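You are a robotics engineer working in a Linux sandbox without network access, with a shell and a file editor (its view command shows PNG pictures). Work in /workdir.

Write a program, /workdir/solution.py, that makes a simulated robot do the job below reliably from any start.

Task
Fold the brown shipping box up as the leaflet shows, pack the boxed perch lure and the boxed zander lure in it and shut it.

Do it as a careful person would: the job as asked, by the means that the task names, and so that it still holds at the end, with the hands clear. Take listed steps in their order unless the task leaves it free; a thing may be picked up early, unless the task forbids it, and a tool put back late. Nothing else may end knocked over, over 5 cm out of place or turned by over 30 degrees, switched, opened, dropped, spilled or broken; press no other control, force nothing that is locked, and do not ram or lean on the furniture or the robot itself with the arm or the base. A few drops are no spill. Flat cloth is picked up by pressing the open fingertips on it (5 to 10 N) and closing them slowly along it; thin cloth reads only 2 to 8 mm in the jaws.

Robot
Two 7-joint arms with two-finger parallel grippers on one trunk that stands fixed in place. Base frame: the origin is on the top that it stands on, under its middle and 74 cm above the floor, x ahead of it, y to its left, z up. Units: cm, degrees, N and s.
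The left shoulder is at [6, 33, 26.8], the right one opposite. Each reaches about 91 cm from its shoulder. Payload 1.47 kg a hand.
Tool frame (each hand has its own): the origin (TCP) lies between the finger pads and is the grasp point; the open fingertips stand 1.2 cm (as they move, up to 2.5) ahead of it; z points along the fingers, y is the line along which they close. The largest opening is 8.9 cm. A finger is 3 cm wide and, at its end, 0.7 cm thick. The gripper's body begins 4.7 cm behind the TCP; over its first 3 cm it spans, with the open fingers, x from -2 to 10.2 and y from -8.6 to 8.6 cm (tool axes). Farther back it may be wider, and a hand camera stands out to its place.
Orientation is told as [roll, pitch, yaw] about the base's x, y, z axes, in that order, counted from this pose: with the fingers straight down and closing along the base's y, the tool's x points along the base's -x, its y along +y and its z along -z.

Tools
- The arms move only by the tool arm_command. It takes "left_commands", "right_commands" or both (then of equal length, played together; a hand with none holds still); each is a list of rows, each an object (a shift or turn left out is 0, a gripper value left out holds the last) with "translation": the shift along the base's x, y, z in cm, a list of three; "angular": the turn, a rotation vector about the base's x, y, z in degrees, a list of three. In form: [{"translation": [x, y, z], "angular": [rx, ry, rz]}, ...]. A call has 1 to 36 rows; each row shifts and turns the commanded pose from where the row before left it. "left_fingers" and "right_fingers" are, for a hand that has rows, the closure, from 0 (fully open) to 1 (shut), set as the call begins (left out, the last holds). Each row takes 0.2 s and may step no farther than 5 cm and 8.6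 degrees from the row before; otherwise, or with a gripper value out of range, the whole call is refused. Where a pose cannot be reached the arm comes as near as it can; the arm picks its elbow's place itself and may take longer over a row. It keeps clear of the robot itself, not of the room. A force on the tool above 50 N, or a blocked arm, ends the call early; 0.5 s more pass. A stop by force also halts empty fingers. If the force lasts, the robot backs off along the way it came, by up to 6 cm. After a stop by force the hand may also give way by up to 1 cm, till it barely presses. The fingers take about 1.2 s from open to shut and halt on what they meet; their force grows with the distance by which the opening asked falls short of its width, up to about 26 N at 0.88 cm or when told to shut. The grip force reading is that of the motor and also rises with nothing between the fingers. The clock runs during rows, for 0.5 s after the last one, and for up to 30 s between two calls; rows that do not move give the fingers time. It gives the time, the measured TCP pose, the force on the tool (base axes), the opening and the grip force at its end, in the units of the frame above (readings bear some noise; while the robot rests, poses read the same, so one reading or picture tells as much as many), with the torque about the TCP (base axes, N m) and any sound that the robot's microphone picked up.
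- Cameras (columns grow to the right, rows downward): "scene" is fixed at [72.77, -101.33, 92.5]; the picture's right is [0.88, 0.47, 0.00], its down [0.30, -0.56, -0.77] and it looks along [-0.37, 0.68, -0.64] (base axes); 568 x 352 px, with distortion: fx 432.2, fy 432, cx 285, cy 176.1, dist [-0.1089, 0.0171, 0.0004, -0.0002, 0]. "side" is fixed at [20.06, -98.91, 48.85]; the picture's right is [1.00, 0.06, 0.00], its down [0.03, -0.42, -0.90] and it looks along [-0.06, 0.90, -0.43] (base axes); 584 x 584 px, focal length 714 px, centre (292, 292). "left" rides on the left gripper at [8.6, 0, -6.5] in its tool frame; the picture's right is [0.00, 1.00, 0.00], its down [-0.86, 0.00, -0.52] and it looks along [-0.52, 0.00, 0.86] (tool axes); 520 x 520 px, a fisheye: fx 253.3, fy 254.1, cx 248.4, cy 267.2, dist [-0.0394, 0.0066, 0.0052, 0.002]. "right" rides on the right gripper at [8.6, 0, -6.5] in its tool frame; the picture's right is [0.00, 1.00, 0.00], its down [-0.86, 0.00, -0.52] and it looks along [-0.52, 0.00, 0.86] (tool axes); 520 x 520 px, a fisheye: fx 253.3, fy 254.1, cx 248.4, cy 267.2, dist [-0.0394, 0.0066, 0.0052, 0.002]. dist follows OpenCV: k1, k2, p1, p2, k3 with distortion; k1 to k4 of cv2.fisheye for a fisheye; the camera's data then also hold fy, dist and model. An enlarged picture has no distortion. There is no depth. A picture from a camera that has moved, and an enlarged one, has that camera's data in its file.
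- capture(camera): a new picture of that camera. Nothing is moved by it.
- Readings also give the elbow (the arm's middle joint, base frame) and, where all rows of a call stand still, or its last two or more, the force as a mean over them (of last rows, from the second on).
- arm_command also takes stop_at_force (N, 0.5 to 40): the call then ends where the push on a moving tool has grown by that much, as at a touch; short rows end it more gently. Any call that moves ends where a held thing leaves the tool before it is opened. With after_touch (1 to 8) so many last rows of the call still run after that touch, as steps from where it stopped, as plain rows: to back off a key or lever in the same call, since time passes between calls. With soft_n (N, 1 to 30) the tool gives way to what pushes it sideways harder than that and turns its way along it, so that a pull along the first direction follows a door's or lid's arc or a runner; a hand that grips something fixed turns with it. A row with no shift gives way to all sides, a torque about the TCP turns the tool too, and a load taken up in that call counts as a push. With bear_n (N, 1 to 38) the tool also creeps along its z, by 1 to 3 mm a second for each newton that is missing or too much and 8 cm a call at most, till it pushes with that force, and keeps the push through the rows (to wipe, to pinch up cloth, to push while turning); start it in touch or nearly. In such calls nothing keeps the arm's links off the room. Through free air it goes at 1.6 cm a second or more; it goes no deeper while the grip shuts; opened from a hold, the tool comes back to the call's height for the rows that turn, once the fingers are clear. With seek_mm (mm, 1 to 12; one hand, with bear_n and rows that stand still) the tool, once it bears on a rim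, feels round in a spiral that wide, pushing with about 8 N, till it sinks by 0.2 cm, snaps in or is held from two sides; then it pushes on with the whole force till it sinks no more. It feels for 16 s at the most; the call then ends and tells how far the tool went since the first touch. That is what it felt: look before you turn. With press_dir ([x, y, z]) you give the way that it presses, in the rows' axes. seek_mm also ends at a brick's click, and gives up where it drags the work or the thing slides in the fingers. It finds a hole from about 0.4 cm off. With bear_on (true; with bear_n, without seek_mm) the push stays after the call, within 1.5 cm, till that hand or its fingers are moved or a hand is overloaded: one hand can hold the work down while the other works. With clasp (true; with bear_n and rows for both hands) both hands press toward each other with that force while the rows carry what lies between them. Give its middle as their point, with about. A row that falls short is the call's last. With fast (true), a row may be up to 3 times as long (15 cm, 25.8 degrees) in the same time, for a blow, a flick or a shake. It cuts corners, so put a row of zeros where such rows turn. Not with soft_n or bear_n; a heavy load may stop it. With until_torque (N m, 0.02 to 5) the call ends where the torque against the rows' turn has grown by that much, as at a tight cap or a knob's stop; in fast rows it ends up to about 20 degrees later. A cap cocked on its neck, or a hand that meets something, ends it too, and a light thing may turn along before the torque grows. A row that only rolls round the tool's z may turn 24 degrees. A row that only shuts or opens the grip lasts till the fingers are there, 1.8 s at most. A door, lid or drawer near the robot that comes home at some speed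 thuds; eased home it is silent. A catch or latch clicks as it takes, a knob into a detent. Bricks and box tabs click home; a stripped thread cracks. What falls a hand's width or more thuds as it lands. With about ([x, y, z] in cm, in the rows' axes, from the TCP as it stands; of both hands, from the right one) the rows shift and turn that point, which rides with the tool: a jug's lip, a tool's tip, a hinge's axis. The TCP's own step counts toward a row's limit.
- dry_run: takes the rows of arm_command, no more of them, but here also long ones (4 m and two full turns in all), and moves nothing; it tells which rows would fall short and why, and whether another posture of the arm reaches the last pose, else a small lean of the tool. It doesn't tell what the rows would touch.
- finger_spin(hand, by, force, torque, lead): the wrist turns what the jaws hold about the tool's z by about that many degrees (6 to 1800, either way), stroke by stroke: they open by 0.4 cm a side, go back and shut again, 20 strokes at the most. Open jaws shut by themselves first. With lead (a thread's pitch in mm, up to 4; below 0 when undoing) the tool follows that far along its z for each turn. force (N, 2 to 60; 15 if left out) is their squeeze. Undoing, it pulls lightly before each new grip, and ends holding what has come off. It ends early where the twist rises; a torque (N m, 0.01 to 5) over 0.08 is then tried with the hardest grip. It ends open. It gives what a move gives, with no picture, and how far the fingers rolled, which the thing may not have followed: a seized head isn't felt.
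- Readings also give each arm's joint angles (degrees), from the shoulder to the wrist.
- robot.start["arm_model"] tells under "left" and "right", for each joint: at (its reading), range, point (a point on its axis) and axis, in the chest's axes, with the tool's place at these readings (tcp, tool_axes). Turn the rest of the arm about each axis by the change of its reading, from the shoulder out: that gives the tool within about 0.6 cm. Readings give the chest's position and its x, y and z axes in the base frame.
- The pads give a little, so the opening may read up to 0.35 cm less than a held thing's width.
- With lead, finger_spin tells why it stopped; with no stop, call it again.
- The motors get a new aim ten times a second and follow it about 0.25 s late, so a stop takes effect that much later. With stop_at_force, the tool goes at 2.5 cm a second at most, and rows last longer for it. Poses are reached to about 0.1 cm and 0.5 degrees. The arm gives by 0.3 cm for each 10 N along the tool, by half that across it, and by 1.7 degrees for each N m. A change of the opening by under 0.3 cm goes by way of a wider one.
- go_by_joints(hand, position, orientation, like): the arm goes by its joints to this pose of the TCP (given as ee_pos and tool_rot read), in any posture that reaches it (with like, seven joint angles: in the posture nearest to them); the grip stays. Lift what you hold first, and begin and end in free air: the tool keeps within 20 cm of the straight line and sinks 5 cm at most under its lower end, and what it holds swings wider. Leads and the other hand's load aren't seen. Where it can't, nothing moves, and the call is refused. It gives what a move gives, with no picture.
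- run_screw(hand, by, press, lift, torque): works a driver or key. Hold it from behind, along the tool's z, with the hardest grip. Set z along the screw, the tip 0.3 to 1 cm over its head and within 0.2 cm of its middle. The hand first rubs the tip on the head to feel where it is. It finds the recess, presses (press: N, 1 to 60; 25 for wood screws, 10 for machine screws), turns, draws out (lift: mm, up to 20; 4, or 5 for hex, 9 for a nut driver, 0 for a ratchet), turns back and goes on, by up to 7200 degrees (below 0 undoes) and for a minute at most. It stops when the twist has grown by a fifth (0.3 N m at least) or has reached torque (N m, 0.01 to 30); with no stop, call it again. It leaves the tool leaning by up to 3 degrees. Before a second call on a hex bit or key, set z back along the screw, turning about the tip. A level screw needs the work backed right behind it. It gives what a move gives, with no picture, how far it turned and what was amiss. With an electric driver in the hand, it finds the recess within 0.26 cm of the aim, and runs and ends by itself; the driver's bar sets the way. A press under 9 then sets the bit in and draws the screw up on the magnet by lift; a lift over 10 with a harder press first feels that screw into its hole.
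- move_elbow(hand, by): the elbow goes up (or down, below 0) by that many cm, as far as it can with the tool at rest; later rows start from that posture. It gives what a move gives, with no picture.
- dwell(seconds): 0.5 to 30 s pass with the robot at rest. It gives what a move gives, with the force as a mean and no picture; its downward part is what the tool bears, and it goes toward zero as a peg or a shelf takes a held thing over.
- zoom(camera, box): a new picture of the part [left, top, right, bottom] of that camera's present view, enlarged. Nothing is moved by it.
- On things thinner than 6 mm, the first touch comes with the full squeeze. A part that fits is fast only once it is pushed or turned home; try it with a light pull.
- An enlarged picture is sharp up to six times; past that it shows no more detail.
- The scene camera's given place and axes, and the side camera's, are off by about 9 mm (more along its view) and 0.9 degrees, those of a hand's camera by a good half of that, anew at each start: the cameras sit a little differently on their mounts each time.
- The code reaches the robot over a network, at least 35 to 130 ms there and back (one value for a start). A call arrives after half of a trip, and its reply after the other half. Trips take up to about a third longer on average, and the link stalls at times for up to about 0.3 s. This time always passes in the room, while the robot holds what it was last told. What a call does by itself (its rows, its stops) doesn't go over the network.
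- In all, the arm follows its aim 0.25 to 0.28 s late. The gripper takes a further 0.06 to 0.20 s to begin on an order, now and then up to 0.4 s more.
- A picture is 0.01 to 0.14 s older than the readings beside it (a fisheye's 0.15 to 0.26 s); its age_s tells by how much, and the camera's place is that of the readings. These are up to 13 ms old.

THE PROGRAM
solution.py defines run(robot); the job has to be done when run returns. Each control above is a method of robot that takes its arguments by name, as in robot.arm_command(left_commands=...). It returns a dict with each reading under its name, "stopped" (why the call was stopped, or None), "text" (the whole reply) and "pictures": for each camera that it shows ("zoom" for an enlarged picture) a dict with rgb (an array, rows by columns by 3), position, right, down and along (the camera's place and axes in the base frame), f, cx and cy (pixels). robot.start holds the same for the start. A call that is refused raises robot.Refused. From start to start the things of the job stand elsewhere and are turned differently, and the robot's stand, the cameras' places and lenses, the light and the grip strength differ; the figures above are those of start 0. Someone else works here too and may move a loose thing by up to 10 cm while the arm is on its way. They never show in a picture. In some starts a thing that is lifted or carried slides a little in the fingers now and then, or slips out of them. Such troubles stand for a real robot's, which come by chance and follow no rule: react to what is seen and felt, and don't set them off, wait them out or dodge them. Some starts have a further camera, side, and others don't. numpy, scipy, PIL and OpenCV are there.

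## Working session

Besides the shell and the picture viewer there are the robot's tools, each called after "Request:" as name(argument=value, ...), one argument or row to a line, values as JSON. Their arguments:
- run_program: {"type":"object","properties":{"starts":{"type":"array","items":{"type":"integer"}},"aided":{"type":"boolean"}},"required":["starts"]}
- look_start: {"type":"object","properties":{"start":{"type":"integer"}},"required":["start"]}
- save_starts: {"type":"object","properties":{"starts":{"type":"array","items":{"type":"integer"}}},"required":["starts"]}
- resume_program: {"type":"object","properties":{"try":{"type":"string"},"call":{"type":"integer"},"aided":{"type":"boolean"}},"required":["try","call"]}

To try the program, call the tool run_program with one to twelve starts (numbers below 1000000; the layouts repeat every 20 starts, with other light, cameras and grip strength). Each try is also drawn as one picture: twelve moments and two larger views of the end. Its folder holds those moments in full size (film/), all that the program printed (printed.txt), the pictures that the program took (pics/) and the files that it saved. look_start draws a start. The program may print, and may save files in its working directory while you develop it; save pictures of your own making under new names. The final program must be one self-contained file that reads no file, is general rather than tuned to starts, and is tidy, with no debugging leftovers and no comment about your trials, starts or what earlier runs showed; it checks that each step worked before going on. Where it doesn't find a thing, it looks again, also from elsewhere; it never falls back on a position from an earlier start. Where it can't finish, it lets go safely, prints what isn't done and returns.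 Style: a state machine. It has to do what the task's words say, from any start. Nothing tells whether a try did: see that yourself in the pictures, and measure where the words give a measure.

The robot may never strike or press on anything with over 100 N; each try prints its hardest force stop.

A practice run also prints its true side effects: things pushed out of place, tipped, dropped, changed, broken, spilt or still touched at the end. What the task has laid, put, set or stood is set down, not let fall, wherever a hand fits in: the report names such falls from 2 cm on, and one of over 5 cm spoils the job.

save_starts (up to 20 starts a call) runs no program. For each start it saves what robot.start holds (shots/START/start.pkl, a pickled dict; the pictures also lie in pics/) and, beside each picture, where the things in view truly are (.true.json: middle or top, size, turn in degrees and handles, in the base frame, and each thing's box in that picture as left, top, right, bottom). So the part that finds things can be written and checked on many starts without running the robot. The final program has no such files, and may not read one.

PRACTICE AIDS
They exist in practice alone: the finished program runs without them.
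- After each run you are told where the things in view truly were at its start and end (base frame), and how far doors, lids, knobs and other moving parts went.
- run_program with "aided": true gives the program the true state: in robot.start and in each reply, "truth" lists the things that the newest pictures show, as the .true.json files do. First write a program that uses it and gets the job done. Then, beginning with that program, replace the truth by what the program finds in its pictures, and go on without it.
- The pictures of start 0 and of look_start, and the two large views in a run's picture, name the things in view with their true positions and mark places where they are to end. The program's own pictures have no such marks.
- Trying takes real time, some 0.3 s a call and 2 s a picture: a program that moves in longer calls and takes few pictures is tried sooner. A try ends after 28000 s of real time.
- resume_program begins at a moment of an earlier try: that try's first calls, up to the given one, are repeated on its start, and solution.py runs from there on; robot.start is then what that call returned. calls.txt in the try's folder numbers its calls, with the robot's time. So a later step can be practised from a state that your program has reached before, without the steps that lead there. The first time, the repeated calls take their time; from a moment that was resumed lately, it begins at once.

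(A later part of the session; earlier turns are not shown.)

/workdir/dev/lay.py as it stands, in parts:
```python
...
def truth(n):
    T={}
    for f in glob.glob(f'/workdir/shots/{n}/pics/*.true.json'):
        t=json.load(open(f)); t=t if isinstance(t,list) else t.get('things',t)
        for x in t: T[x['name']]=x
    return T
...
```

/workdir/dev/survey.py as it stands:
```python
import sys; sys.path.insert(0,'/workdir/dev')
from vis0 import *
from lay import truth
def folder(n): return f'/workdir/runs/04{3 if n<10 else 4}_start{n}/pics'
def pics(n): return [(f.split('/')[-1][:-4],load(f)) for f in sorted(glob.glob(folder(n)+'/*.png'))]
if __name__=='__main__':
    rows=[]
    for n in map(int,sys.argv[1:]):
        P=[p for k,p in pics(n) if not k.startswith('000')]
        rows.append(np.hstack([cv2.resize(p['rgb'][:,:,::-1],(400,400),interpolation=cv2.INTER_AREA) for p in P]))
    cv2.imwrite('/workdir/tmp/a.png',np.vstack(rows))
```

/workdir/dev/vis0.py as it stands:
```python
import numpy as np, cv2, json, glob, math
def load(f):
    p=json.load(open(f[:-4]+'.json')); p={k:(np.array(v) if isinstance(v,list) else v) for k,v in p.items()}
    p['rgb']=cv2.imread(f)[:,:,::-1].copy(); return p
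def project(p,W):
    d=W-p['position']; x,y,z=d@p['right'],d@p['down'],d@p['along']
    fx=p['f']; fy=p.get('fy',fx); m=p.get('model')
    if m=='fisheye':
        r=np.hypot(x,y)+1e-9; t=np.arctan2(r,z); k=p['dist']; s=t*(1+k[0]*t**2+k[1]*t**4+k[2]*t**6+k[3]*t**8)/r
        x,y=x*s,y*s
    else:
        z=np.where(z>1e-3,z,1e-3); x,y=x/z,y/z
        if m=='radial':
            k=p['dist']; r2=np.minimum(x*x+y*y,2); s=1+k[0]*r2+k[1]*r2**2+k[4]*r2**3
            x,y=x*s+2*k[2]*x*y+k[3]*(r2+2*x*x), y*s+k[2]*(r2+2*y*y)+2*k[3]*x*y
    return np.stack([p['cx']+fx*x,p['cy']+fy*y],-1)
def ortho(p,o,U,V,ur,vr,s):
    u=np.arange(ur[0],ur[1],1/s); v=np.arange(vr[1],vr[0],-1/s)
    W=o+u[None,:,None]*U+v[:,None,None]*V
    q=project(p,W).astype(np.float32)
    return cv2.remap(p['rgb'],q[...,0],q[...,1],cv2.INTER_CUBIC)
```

```bash
cd /workdir; cat dev/f3.py dev/e13.py dev/e14.py dev/e15.py dev/f4.py | grep -v '^\s*$' | cut -c1-260
```

```text
def hold3(w,h,u,v,R,n=22,top=12):
    b=w.b; tip=A(0,0,2.42); p=w.P(u,v,0.3)-R@tip; up=-R[:,2]/-R[2,2]
    b.goto(h,p+top*up,R); b.move({h:[(p+0.8*up,R)]},fingers={h:1},hold=2)
    b.move({h:[b.cmd[h]]},hold=8,bear_n=n,bear_on=True,press_dir=[0,0,-1]); w.log('hold',h,tip)
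def front3(b,w,snap=lambda t:None,u=4.5,push=6):
    h='left'; g='right'
    hold3(w,g,-1.5,3.2,rot(w.V,-8)@rot(w.U,-12)@frame_zx(-Z,w.V))
    O=-w.V; H=w.P(u,-6.65,0); L=12.75+(0.28 if 2<abs(u)<8.4 else 0)
    R=frame_zx(-Z,O); tip=A(0,0,2.42)-1.55*R.T@O
    at=lambda r,z:(H+O*r+Z*z-R@tip,R)
    cur=lambda:((b.cmd[h][0]+R@tip-H)@O,(b.cmd[h][0]+R@tip)[2])
    def st(t): w.log(t,h,tip); b.look(); b.state(); snap(t)
    b.goto(h,*at(L+1.5,10)); b.move({h:[at(L+0.8,0.6)]},fingers={h:1},hold=2)
    b.move({h:[at(L+0.8,-0.3)]},step=0.1,stop_at_force=2); w.log('down',h,tip)
    b.move({h:[at(L-0.1,cur()[1]-0.03)]},step=0.2,hold=2); w.log('edge',h,tip)
    for i in range(4):
        f=b.force(h)@O
        if f>push: break
        b.by(h,-O*np.clip((push+2-f)/25,0.1,0.4),step=0.2,hold=2); w.log('edge',h,tip)
    r=cur()[0]; arc=lambda a,r:at(r*cs(a)[0],0.05+r*cs(a)[1])
    b.move({h:[arc(a,r) for a in np.r_[1:11:1.,11.5:23:1.5]]},hold=2); st('a22')
    b.move({h:[arc(a,r) for a in np.r_[24:57:2.]]},hold=2); st('a56')
    return at,st
def roll3(b,w,at,st,h='left'):
    b.move({h:[at(6.3,9.8),at(4.5,9.5),at(3,10),at(0.1,10)]},step=0.6,hold=2); st('up')
    arc=lambda a,r=4:at(-0.7-r*cs(a)[1]+0.15*cs(a)[0],6.25+r*cs(a)[0]+0.15*cs(a)[1])
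    for a0,a1 in((0,45),(45,70),(70,90),(90,105),(105,120),(120,150),(150,170),(170,180),(180,185)):
        r=b.move({h:[arc(a) for a in np.linspace(a0,a1,5)[1:]]},step=0.5,hold=2,stop_at_force=20); st(f'r{a1}')
        if r['stopped']: break
    b.move({h:[at(-2.5,2.5),at(-2.5,9)]},step=1); b.note(b.r.dwell(seconds=2)); st('free')
def nudge(w,h,sg):
    b=w.b; O=sg*w.U; R=frame_zx(-Z,O); tip=A(0,0,2.42)-1.55*R.T@O
    at=lambda r,z:(w.P(sg*(9.4+r),0,z)-R@tip,R)
    b.goto(h,*at(2.5,10)); b.move({h:[at(2.5,4),at(-0.3,4)]},step=1,fingers={h:1},hold=6); w.log('nudge',h,tip); b.look(); b.state()
    b.move({h:[at(2,4),at(2,12)]},step=1.5)
def run(robot):
    b=Bot(robot); w=Work(b); h='left'; g='right'
    O=-w.V; H=w.P(1,-6.65,0); R=frame_zx(-Z,O); tip=A(0,0,2.42)+1.55*R.T@O
    at=lambda r,z:(H+O*r+Z*z-R@tip,R)
    def st(t): w.log(t,h,tip); b.look(); b.state()
    arc=lambda a,r=4:at(-0.7-r*cs(a)[1]+0.15*cs(a)[0],6.25+r*cs(a)[0]+0.15*cs(a)[1])
    b.move({h:[arc(90,3),arc(105,3.5),arc(120,4.2)]},step=0.4,hold=2,stop_at_force=20); st('r120')
    b.move({h:[arc(135,4.8),arc(150,5.3)]},step=0.4,hold=2,stop_at_force=20); st('r150')
    b.note(b.r.dwell(seconds=2)); st('dw')
    for r,z in((-2.8,1.3),(-2.4,1.4),(-2.0,1.6),(-1.6,1.9),(-1.2,2.2),(-0.8,2.4),(-0.5,2.4)):
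        q=b.move({h:[at(r,z)]},step=0.15,hold=2,stop_at_force=25); st(f'p{r}')
        if q['stopped']: break
    b.move({h:[at(-4,2.5),at(-4,9)]},step=1); b.note(b.r.dwell(seconds=2)); st('free')
def run(robot):
    b=Bot(robot); w=Work(b); h='left'; g='right'
    O=-w.V; H=w.P(1,-6.65,0); R=frame_zx(-Z,O); tip=A(0,0,2.42)+1.55*R.T@O
    at=lambda r,z:(H+O*r+Z*z-R@tip,R)
    def st(t): w.log(t,h,tip); b.look(); b.state()
    for r,z in((-1.4,.8),(-1.1,.8),(-0.8,.9),(-0.5,1),(-0.2,1.1),(0.1,1.2)):
        q=b.move({h:[at(r,z)]},step=0.2,hold=2); st(f'p{r}')
        if q['stopped']: break
    b.move({h:[at(-3,2.5),at(-3,12)]},step=1); b.note(b.r.dwell(seconds=2)); st('free')
    w.rise(g,18); b.to(h,w.P(10,-14,22)); b.note(b.r.dwell(seconds=5)); st('end')
def run(robot):
    b=Bot(robot); w=Work(b); h='left'; g='right'
    R=frame_zx(-Z,-w.V); tip=A(0,0,2.42)
    at=lambda v,z:(w.P(0,v,z)-R@tip,R)
    def st(t): w.log(t,h,tip); b.look(); b.state()
    b.move({h:[at(-5.5,12),at(-5.5,7)]},hold=2); st('over')
    for z in(6.6,6.3,6.0,5.7):
        q=b.move({h:[at(-5.5,z)]},step=0.2,hold=2); print({k:v for k,v in q.items() if not k.startswith(('left','right','pic','chest','truth','text'))}); st(f'z{z}')
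    print(q['text'])
    b.move({h:[at(-5.5,12)]},hold=8); st('up')
    b.move({h:[at(-3,14)]},hold=2); p=b.look('left')
    b.note(b.r.zoom(camera='left',box=[150,200,370,420]))
def lift4(w,h,hinge,out,L,top,dwell=4,push=9,r=None):
    b=w.b; O=w.D(*out,0); H=w.P(*hinge,0); r2=r or 0.7*L
    R=frame_zx(-Z,O); tip=A(0,0,2.42)-1.55*R.T@O
    def at(r,z,lean=0):
        Q=rot(np.cross(Z,O),lean)@R
        return H+O*r+Z*z-Q@tip,Q
    cur=lambda:((b.cmd[h][0]+R@tip-H)@O,(b.cmd[h][0]+R@tip)[2])
    def st(t): w.log(t,h,tip); b.look(); b.state()
    b.goto(h,*at(L+1.5,10)); b.move({h:[at(L+0.8,0.6)]},fingers={h:1},hold=2)
    b.move({h:[at(L+0.8,-0.3)]},step=0.1,stop_at_force=2); w.log('down',h,tip)
    b.move({h:[at(L-0.2,cur()[1]-0.03)]},step=0.2,hold=2); w.log('edge',h,tip)
    for i in range(4):
        f=b.force(h)@O
        if f>push: break
        b.by(h,-O*np.clip((push+2-f)/25,0.1,0.4),step=0.2,hold=2); w.log('edge',h,tip)
    r=cur()[0]; arc=lambda a,r:at(r*cs(a)[0],0.05+r*cs(a)[1])
    b.move({h:[arc(a,r) for a in np.r_[2:21:2.,23:57:3.]]},hold=2); st('a56')
    arc=lambda a,l=0:at(r2*cs(a)[0]+0.15*cs(a)[1],0.15+r2*cs(a)[1]-0.15*cs(a)[0],l)
    b.move({h:[at(0.45*L,0.72*L),at(0.25*L,r2),arc(90)]+[arc(a,8*(a-90)/(top-90)) for a in np.linspace(100,top,7)]},step=0.6)
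    b.note(b.r.dwell(seconds=dwell)); st('top')
    b.move({h:[arc(a) for a in np.linspace(top-10,80,6)]+[at(2.5,5),at(2.5,10)]},step=1.5); st('rel')
def slide(w,h,u,v,xdir,c,yaw,n=12):
    b=w.b; R=frame_zx(-Z,xdir); p=w.P(u,v,5.0)
    b.goto(h,p+9*Z,R); b.move({h:[(p+4*Z,R)]},fingers={h:1-3.6/8.9},hold=3); b.move({h:[(p,R)]},step=1.5)
    b.move({h:[(p,R)]},fingers={h:1},hold=4); w.log('grip',h)
    path=[]
    for t in np.linspace(0,1,n+1)[1:]:
        Q=rot(Z,yaw*t); path.append((w.c+(A(*c,0)-w.c)*t+Q@(p-w.c),Q@R))
    b.move({h:path},step=2,turn=6,hold=2); w.log('slid',h)
    b.move({h:[path[-1]]},fingers={h:1-3.6/8.9},hold=3); b.by(h,10*Z); w.upd('slid')
```

```bash
cd /workdir; grep -n '^def ' dev/f6.py; sed -n '/^def back7/,/^def [a-z0-9]*(/p' dev/f6.py | head -24 | cut -c1-260; sed -n '/^def shut8/,$p' dev/f6.py | cut -c1-260; cat dev/e24.py | cut -c1-260; grep -n -A6 'def hold2' dev/*.py | cut -c1-220; sed -n '/^PAN/,/^[a-z]/p' dev/sim.py | cut -c1-240
```

```text
1:def back6(w,h):
22:def shut6(w,h,g,s=5,lean=10):
41:def back7(w,h,sg,lean=42,top=88):
52:def shut7(w,h,g,s=5,lean=35,ug=5,u1=2,u2=-4,rest=70):
76:def shut8(w,h,g,u=0,rest=77,s=3.8):
def back7(w,h,sg,lean=42,top=88):
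    b=w.b; H=w.P(0,6.65,0.15); p=w.P(sg*8.97,18.9,3.9); R=rot(w.U,-lean)@frame_zx(-Z,-w.V)
    at=lambda a,d=0:(H+rot(w.U,a)@(p-d*R[:,2]-H),rot(w.U,a)@R)
    def st(t): w.log(t,h); b.look(); b.state()
    b.goto(h,*at(0,11)); b.move({h:[at(0,6)]},fingers={h:1-2.6/8.9},hold=3); b.move({h:[at(0)]},step=1.5)
    b.move({h:[at(0)]},fingers={h:1},hold=3); st('pinch')
    for lo,hi in((0,25),(25,55),(55,top)):
        b.move({h:[at(a) for a in np.linspace(lo,hi,8)[1:]]},hold=2); st(f'a{hi}')
    b.note(b.r.dwell(seconds=4))
    b.move({h:[at(a) for a in np.linspace(top,52,8)[1:]]}); b.move({h:[at(52)]},fingers={h:1-2.6/8.9},hold=3); st('open')
    b.move({h:[at(52,12)]}); st('rel')
def shut7(w,h,g,s=5,lean=35,ug=5,u1=2,u2=-4,rest=70):
def shut8(w,h,g,u=0,rest=77,s=3.8):
    b=w.b; O=w.V; R=frame_zx(-Z,O); tip=A(-1.55,0,2.42); og=3.0; tg=A(-1.55,0,tip_ahead(og))
    def st(t): w.log(t,h,tip); w.log(t,g,tg); b.look(); b.state()
    def G(v,z,lean):
        Q=rot(w.U,lean)@frame_zx(-Z,-w.V); return w.P(u,v,z)-Q@tg,Q
    def at(bw,lid,lean,s=s,gap=0.15):
        t=bw+lid; Q=rot(np.cross(Z,O),lean)@R
        return w.P(u,6.65+6.1*cs(bw)[0]+s*cs(t)[0]+gap*cs(t)[1],0.15+6.1*cs(bw)[1]+s*cs(t)[1]-gap*cs(t)[0])-Q@tip,Q
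    def fl(lid,f,t,lean=5,gap=0.15):
        a=90+lid; c=a+f
        return G(6.65+12.25*cs(a)[0]+t*cs(c)[0]+gap*cs(c)[1],6.25+12.25*cs(a)[1]+t*cs(c)[1]-gap*cs(c)[0],lean)
    b.goto(g,*G(-8.5,12,25)); b.move({g:[G(-7.5,4.8,25),G(-6.85,4.8,25)]},fingers={g:1-og/8.9},step=1)
    p,Q=at(28,0,42,14); b.goto(h,p+10*Z+3*O,Q); b.move({h:[at(28,0,42,14),at(30,0,42,10.5)]},step=2,hold=1,fingers={h:1})
    b.move({h:[at(45,0,42,10.5),at(55,0,42,9.5),at(65,0,42,7),at(75,1,38,4.5),at(83,2,33),at(90,3,28)]},step=0.8,hold=2); st('bw90')
    ln=lambda a:max(0,28-a*0.4)
    b.move({h:[at(90,a,ln(a)) for a in np.linspace(3,24,8)[1:]]},step=0.3,hold=2); st('l24')
    b.move({h:[at(90,a,ln(a)) for a in np.linspace(24,60,10)[1:]]},step=0.3,hold=8); st('l60')
    b.move({g:[G(-10,5.5,22),G(-10,11,12),fl(60,rest-15,4.2,gap=1.2),fl(60,rest,4.2)]},step=1.5,turn=5,hold=2); st('on')
    for seq in(((60,88,4.1),(60,98,3.9),(60,110,3.7)),((63,110,3.5),(66,109,3.3)),((70,106,3.0),(73,103,2.7))):
        b.move({h:[at(90,a,ln(a)) for a,f,t in seq],g:[fl(*x) for x in seq]},step=0.3,hold=2); st(f'{seq[-1]}')
        if max(np.linalg.norm(b.force(k)) for k in(h,g))>18: return
    b.move({h:[at(90,77,0)]},step=0.2); st('l77')
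    Rg=b.cmd[g][1]; b.move({g:[(b.cmd[g][0]+w.D(0,-1.5,0.3),Rg),(b.cmd[g][0]+w.D(0,-3,7),Rg)]},step=1); st('away')
    b.move({h:[at(90,77,0,8)]},step=0.6); st('s8')
    b.move({h:[at(90,92,0,8)]},step=0.3,stop_at_force=6); st('press')
    b.note(b.r.dwell(seconds=4)); b.by(h,8*Z,step=0.5); st('free'); b.note(b.r.dwell(seconds=25)); st('end')
def run(robot):
    b=Bot(robot); w=Work(b); h,g='left','right'
    tip=A(-1.55,0,2.42); tg=A(-1.55,0,tip_ahead(3))
    def st(t): w.log(t,h,tip); w.log(t,g,tg); b.look(); b.state()
    Rg=rot(w.U,8)@frame_zx(-Z,-w.V)
    G=lambda v,z:(w.P(0,v,z)-Rg@tg,Rg)
    b.move({g:[G(-6.6,7.6),G(-6.6,12.5),G(-4.4,12.5)]},step=1); st('over')
    b.move({g:[G(-4.4,9)]},step=0.4,hold=2); st('down9')
    b.by(h,w.D(0,2,6),step=1)
    for z in(8,7,6.5,6.2):
        q=b.move({g:[G(-4.4,z)]},step=0.3,hold=2); st(f'z{z}'); print(q.get('heard'))
    b.note(b.r.dwell(seconds=5)); b.by(g,1*Z,step=0.2); st('up1'); b.by(g,9*Z,step=0.5); st('free'); b.note(b.r.dwell(seconds=25)); st('end')
dev/f1.py:1:def hold2(w,h,u,v,R,o=4.2,n=22,top=12):
dev/f1.py-2-    b=w.b; tip=A(0,0,tip_ahead(o)); p=w.P(u,v,0.3)-R@tip
dev/f1.py-3-    b.goto(h,p+top*Z,R); b.move({h:[(p+0.7*Z,R)]},fingers={h:1-o/8.9})
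dev/f1.py-4-    b.move({h:[b.cmd[h]]},hold=8,bear_n=n,bear_on=True,press_dir=[0,0,-1]); w.log('hold',h,tip)
dev/f1.py-5-def lift(w,h,hinge,out,L,top,dwell=4,push=12):
dev/f1.py-6-    """edge lift of a flat panel; hinge point (u,v), out direction (u,v), panel length L"""
dev/f1.py-7-    b=w.b; O=w.D(*out,0); H=w.P(*hinge,0)
PAN={'base':(None,None,None,0,rect(-9.4,9.4,-6.65,6.65))}
for n,s in(('right',1),('left',-1)):
PAN['front wall']=('base',(0,-6.65),(-1,0),19,rect(-9.5,9.5,-12.75,-6.65))
PAN['wall top']=('front wall',(0,-12.75),(-1,0),18.2,rect(-9.1,9.1,-13.45,-12.75))
PAN['inner wall']=('wall top',(0,-13.45),(-1,0),18.2,rect(-9,9,-19.35,-13.45))
PAN['back wall']=('base',(0,6.65),(1,0),19,rect(-9.5,9.5,6.65,12.75))
PAN['lid']=('back wall',(0,12.75),(1,0),18,rect(-8.97,8.97,12.75,25))
PAN['lid flap']=('lid',(0,25),(1,0),16.6,[(-8.3,25),(8.3,25),(7.3,30.2),(-7.3,30.2)])
for n,s in(('right',1),('left',-1)): PAN[n+' lid wing']=('lid',(s*8.97,19),(0,-s),11,mir(WING,s))
```

View /workdir/runs/027_start15/pics/219_left.png

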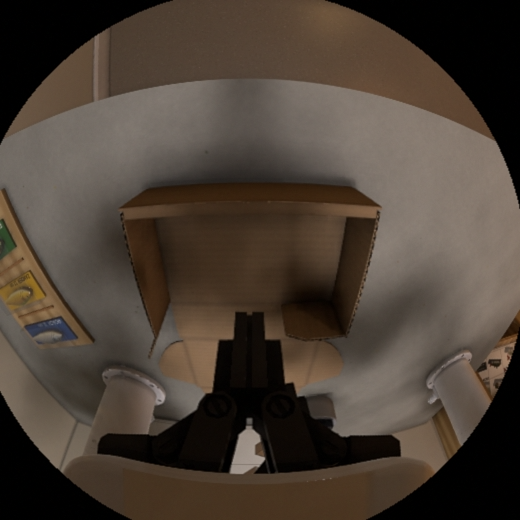

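```bash
cd /workdir/dev; cat > v2.py <<'E'
from survey import *
ims=[]
for n in range(20):
    T=truth(n); P=[p for k,p in pics(n) if not k.startswith('000')]
    b=T['order board']; c=np.array(b['centre']); a=math.radians(b['yaw']); U=np.array([math.cos(a),math.sin(a),0]); V=np.cross([0,0,1],U)
    p=P[0] if c[1]>0 else P[1]
    if n in (10,14,18,19,5,13,16): p=P[0] if c[1]>0 else P[1]
    im=ortho(p,c*[1,1,0]+[0,0,2.9],U,V,(-12,12),(-16,16),8)
    ims.append(np.clip(im[:,:,::-1]*1.5,0,255).astype('u1'))
cv2.imwrite('/workdir/tmp/a.png',np.vstack([np.hstack(ims[i:i+7]+[ims[0]*0]*(7-len(ims[i:i+7]))) for i in (0,7,14)]))
print(T['boxed perch lure'],T['brown shipping box'],T['order board'])
E
python3 v2.py
```

```text
{'name': 'boxed perch lure', 'centre': [5.4, 50.8, 1.9], 'size': [14.5, 4.8, 2.0], 'yaw': -95.0, 'tilt': 0, 'foot_top_z': [0.9, 2.9], 'box': [250, -14, 310, -6]} {'name': 'brown shipping box', 'centre': [16.3, 13.5, 0.2], 'size': [18.8, 13.3, 0.3], 'yaw': 70.0, 'tilt': 0, 'foot_top_z': [0.0, 0.3], 'box': [-18, 4, 125, 158]} {'name': 'order board', 'centre': [13.1, 50.1, 0.6], 'size': [19.0, 27.0, 1.2], 'yaw': -95.0, 'tilt': 0, 'foot_top_z': [0.0, 1.2], 'box': [160, -11, 360, 110]}
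```

View /workdir/tmp/a.png

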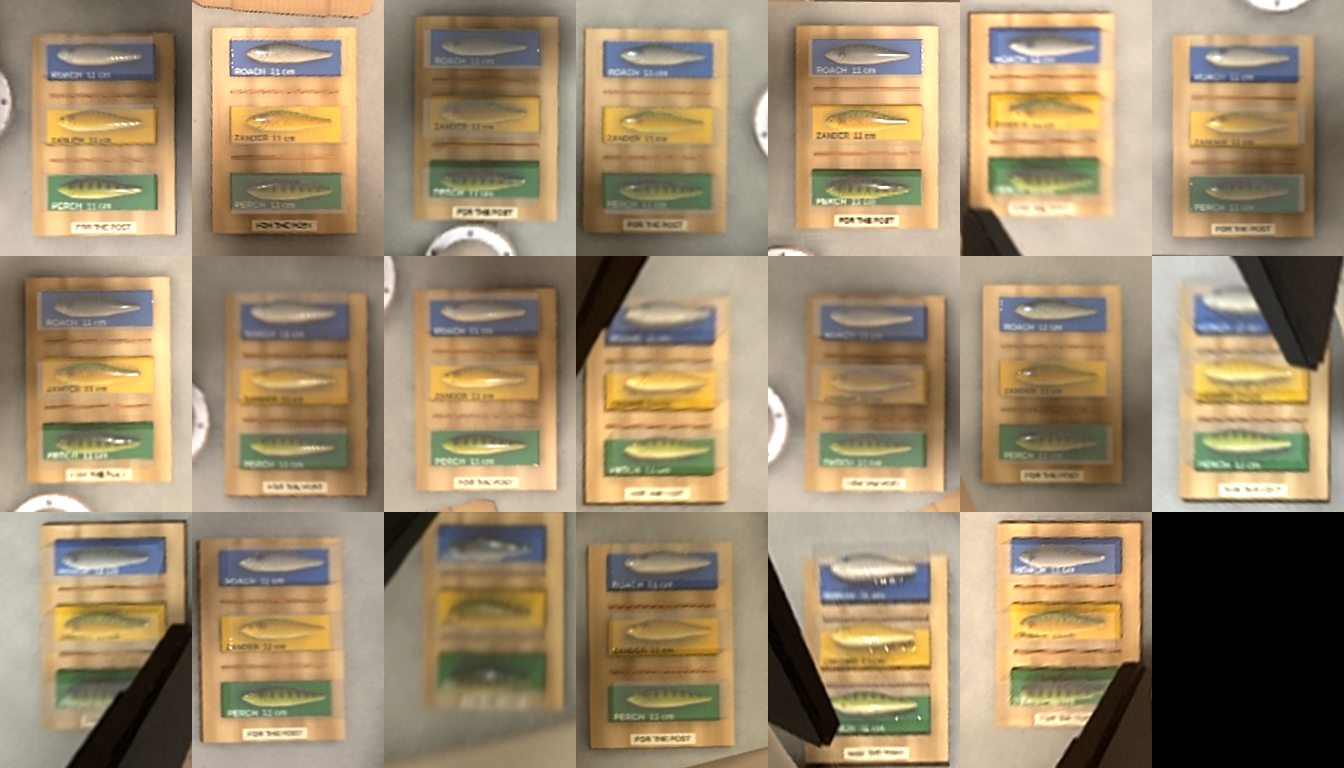

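```bash
cd /workdir/dev; cat > v3.py <<'E'
from survey import *
for n in range(20):
    T=truth(n); out=[]
    b=T['brown shipping box']; c=np.array(b['centre']); a=math.radians(b['yaw']); U=np.array([math.cos(a),math.sin(a),0]); V=np.cross([0,0,1],U)
    for k,p in pics(n):
        if 'left' not in k and 'right' not in k: continue
        if k.startswith('000'):
            if n<3 or p['model']!='fisheye': print(k,p['model'],p['f'],p['cx'],p['cy'],p['dist'],p['rgb'].shape)
            continue
        L=lambda im:np.log(cv2.GaussianBlur(im.astype('f4'),(0,0),1)+4)
        card=L(ortho(p,c,U,V,(-8,8),(-12,12),2)); w=np.median(card[...,0]-card[...,2]); g=np.median(card[...,1]-card[...,0])
        t=L(ortho(p,np.zeros(3),np.array([0,-1.,0]),np.array([1.,0,0]),(-34,34),(-4,24),1)); tw=t[...,0]-t[...,2]; r=np.percentile(tw,12); m=abs(tw-r)<.06; tg=np.median((t[...,1]-t[...,0])[m])
        out.append(f"{k[4]} ref {r:5.2f} {tg:5.2f} card {w-r:4.2f} {g-tg:5.2f} lum {np.exp(np.median(card[...,1])):3.0f}")
    print(n,' | '.join(out[i] for i in (0,2,1,3)))
E
python3 v3.py
```

```text
000_left fisheye 253.3 248.4 267.2 [-0.0394  0.0066  0.0052  0.002 ] (520, 520, 3)
000_right fisheye 253.3 248.4 267.2 [-0.0394  0.0066  0.0052  0.002 ] (520, 520, 3)
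0 l ref  0.14 -0.06 card 0.39 -0.17 lum 122 | l ref  0.13 -0.06 card 0.39 -0.18 lum 134 | r ref  0.13 -0.06 card 0.39 -0.17 lum 114 | r ref  0.12 -0.06 card 0.39 -0.17 lum 125
000_left fisheye 253.3 248.4 267.2 [-0.0394  0.0066  0.0052  0.002 ] (520, 520, 3)
000_right fisheye 253.3 248.4 267.2 [-0.0394  0.0066  0.0052  0.002 ] (520, 520, 3)
1 l ref  0.25 -0.12 card 0.38 -0.16 lum 123 | l ref  0.24 -0.12 card 0.38 -0.17 lum 126 | r ref  0.19 -0.09 card 0.38 -0.16 lum 126 | r ref  0.19 -0.08 card 0.38 -0.16 lum 135
000_left fisheye 253.3 248.4 267.2 [-0.0394  0.0066  0.0052  0.002 ] (520, 520, 3)
000_right fisheye 253.3 248.4 267.2 [-0.0394  0.0066  0.0052  0.002 ] (520, 520, 3)
2 l ref  0.10 -0.02 card 0.40 -0.19 lum 113 | l ref  0.09 -0.02 card 0.41 -0.19 lum 117 | r ref  0.11 -0.03 card 0.40 -0.18 lum 117 | r ref  0.11 -0.03 card 0.41 -0.18 lum 111
3 l ref  0.11 -0.03 card 0.43 -0.19 lum 113 | l ref  0.11 -0.03 card 0.43 -0.19 lum 109 | r ref  0.17 -0.05 card 0.43 -0.19 lum 117 | r ref  0.17 -0.05 card 0.44 -0.19 lum  99
4 l ref  0.20 -0.09 card 0.42 -0.19 lum 121 | l ref  0.19 -0.08 card 0.42 -0.19 lum 126 | r ref  0.22 -0.08 card 0.42 -0.19 lum 114 | r ref  0.22 -0.08 card 0.43 -0.19 lum  99
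5 l ref  0.33 -0.16 card 0.37 -0.16 lum 104 | l ref  0.32 -0.16 card 0.36 -0.15 lum 117 | r ref  0.22 -0.11 card 0.36 -0.16 lum 108 | r ref  0.22 -0.11 card 0.35 -0.15 lum 115
6 l ref  0.13 -0.06 card 0.39 -0.16 lum 124 | l ref  0.12 -0.06 card 0.39 -0.17 lum 122 | r ref  0.19 -0.10 card 0.38 -0.16 lum 116 | r ref  0.19 -0.10 card 0.39 -0.16 lum 106
7 l ref  0.19 -0.09 card 0.39 -0.17 lum 128 | l ref  0.19 -0.08 card 0.39 -0.17 lum 121 | r ref  0.16 -0.07 card 0.39 -0.16 lum 121 | r ref  0.15 -0.07 card 0.39 -0.16 lum 111
8 l ref  0.15 -0.07 card 0.42 -0.19 lum 117 | l ref  0.15 -0.07 card 0.42 -0.19 lum 119 | r ref  0.17 -0.06 card 0.41 -0.18 lum 116 | r ref  0.16 -0.06 card 0.42 -0.19 lum 110
9 l ref  0.18 -0.08 card 0.40 -0.17 lum 116 | l ref  0.17 -0.07 card 0.41 -0.18 lum 125 | r ref  0.17 -0.08 card 0.40 -0.17 lum 123 | r ref  0.17 -0.07 card 0.40 -0.18 lum 130
10 l ref  0.26 -0.11 card 0.33 -0.14 lum 126 | l ref  0.25 -0.11 card 0.34 -0.14 lum 113 | r ref  0.23 -0.10 card 0.35 -0.15 lum 109 | r ref  0.22 -0.10 card 0.35 -0.15 lum 113
11 l ref  0.15 -0.07 card 0.38 -0.16 lum 130 | l ref  0.15 -0.08 card 0.39 -0.16 lum 124 | r ref  0.16 -0.07 card 0.38 -0.15 lum 128 | r ref  0.16 -0.07 card 0.39 -0.16 lum 116
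12 l ref  0.21 -0.07 card 0.41 -0.19 lum 103 | l ref  0.20 -0.07 card 0.41 -0.19 lum 110 | r ref  0.25 -0.08 card 0.42 -0.18 lum  87 | r ref  0.24 -0.08 card 0.41 -0.18 lum 102
13 l ref  0.23 -0.13 card 0.35 -0.14 lum 102 | l ref  0.22 -0.13 card 0.36 -0.15 lum 113 | r ref  0.09 -0.04 card 0.33 -0.14 lum 127 | r ref  0.09 -0.04 card 0.35 -0.14 lum 102
14 l ref  0.12 -0.04 card 0.34 -0.14 lum 131 | l ref  0.12 -0.04 card 0.35 -0.15 lum 128 | r ref  0.20 -0.09 card 0.35 -0.14 lum 129 | r ref  0.19 -0.09 card 0.36 -0.15 lum 113
15 l ref  0.13 -0.08 card 0.39 -0.16 lum 116 | l ref  0.12 -0.08 card 0.40 -0.17 lum 105 | r ref  0.16 -0.09 card 0.38 -0.17 lum 100 | r ref  0.15 -0.09 card 0.39 -0.17 lum 104
16 l ref  0.28 -0.11 card 0.34 -0.14 lum 105 | l ref  0.26 -0.11 card 0.37 -0.15 lum  96 | r ref  0.24 -0.09 card 0.34 -0.14 lum  88 | r ref  0.24 -0.10 card 0.36 -0.14 lum  84
17 l ref  0.25 -0.08 card 0.40 -0.17 lum 107 | l ref  0.25 -0.08 card 0.40 -0.18 lum 104 | r ref  0.09 -0.01 card 0.40 -0.17 lum  91 | r ref  0.09 -0.01 card 0.40 -0.17 lum  93
18 l ref  0.16 -0.08 card 0.36 -0.14 lum 114 | l ref  0.17 -0.08 card 0.35 -0.15 lum 109 | r ref -0.12  0.11 card 0.37 -0.15 lum 119 | r ref -0.11  0.11 card 0.36 -0.15 lum 104
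19 l ref  0.25 -0.12 card 0.35 -0.13 lum 144 | l ref  0.25 -0.12 card 0.35 -0.13 lum 138 | r ref  0.20 -0.08 card 0.36 -0.14 lum 130 | r ref  0.20 -0.08 card 0.36 -0.14 lum 126
```

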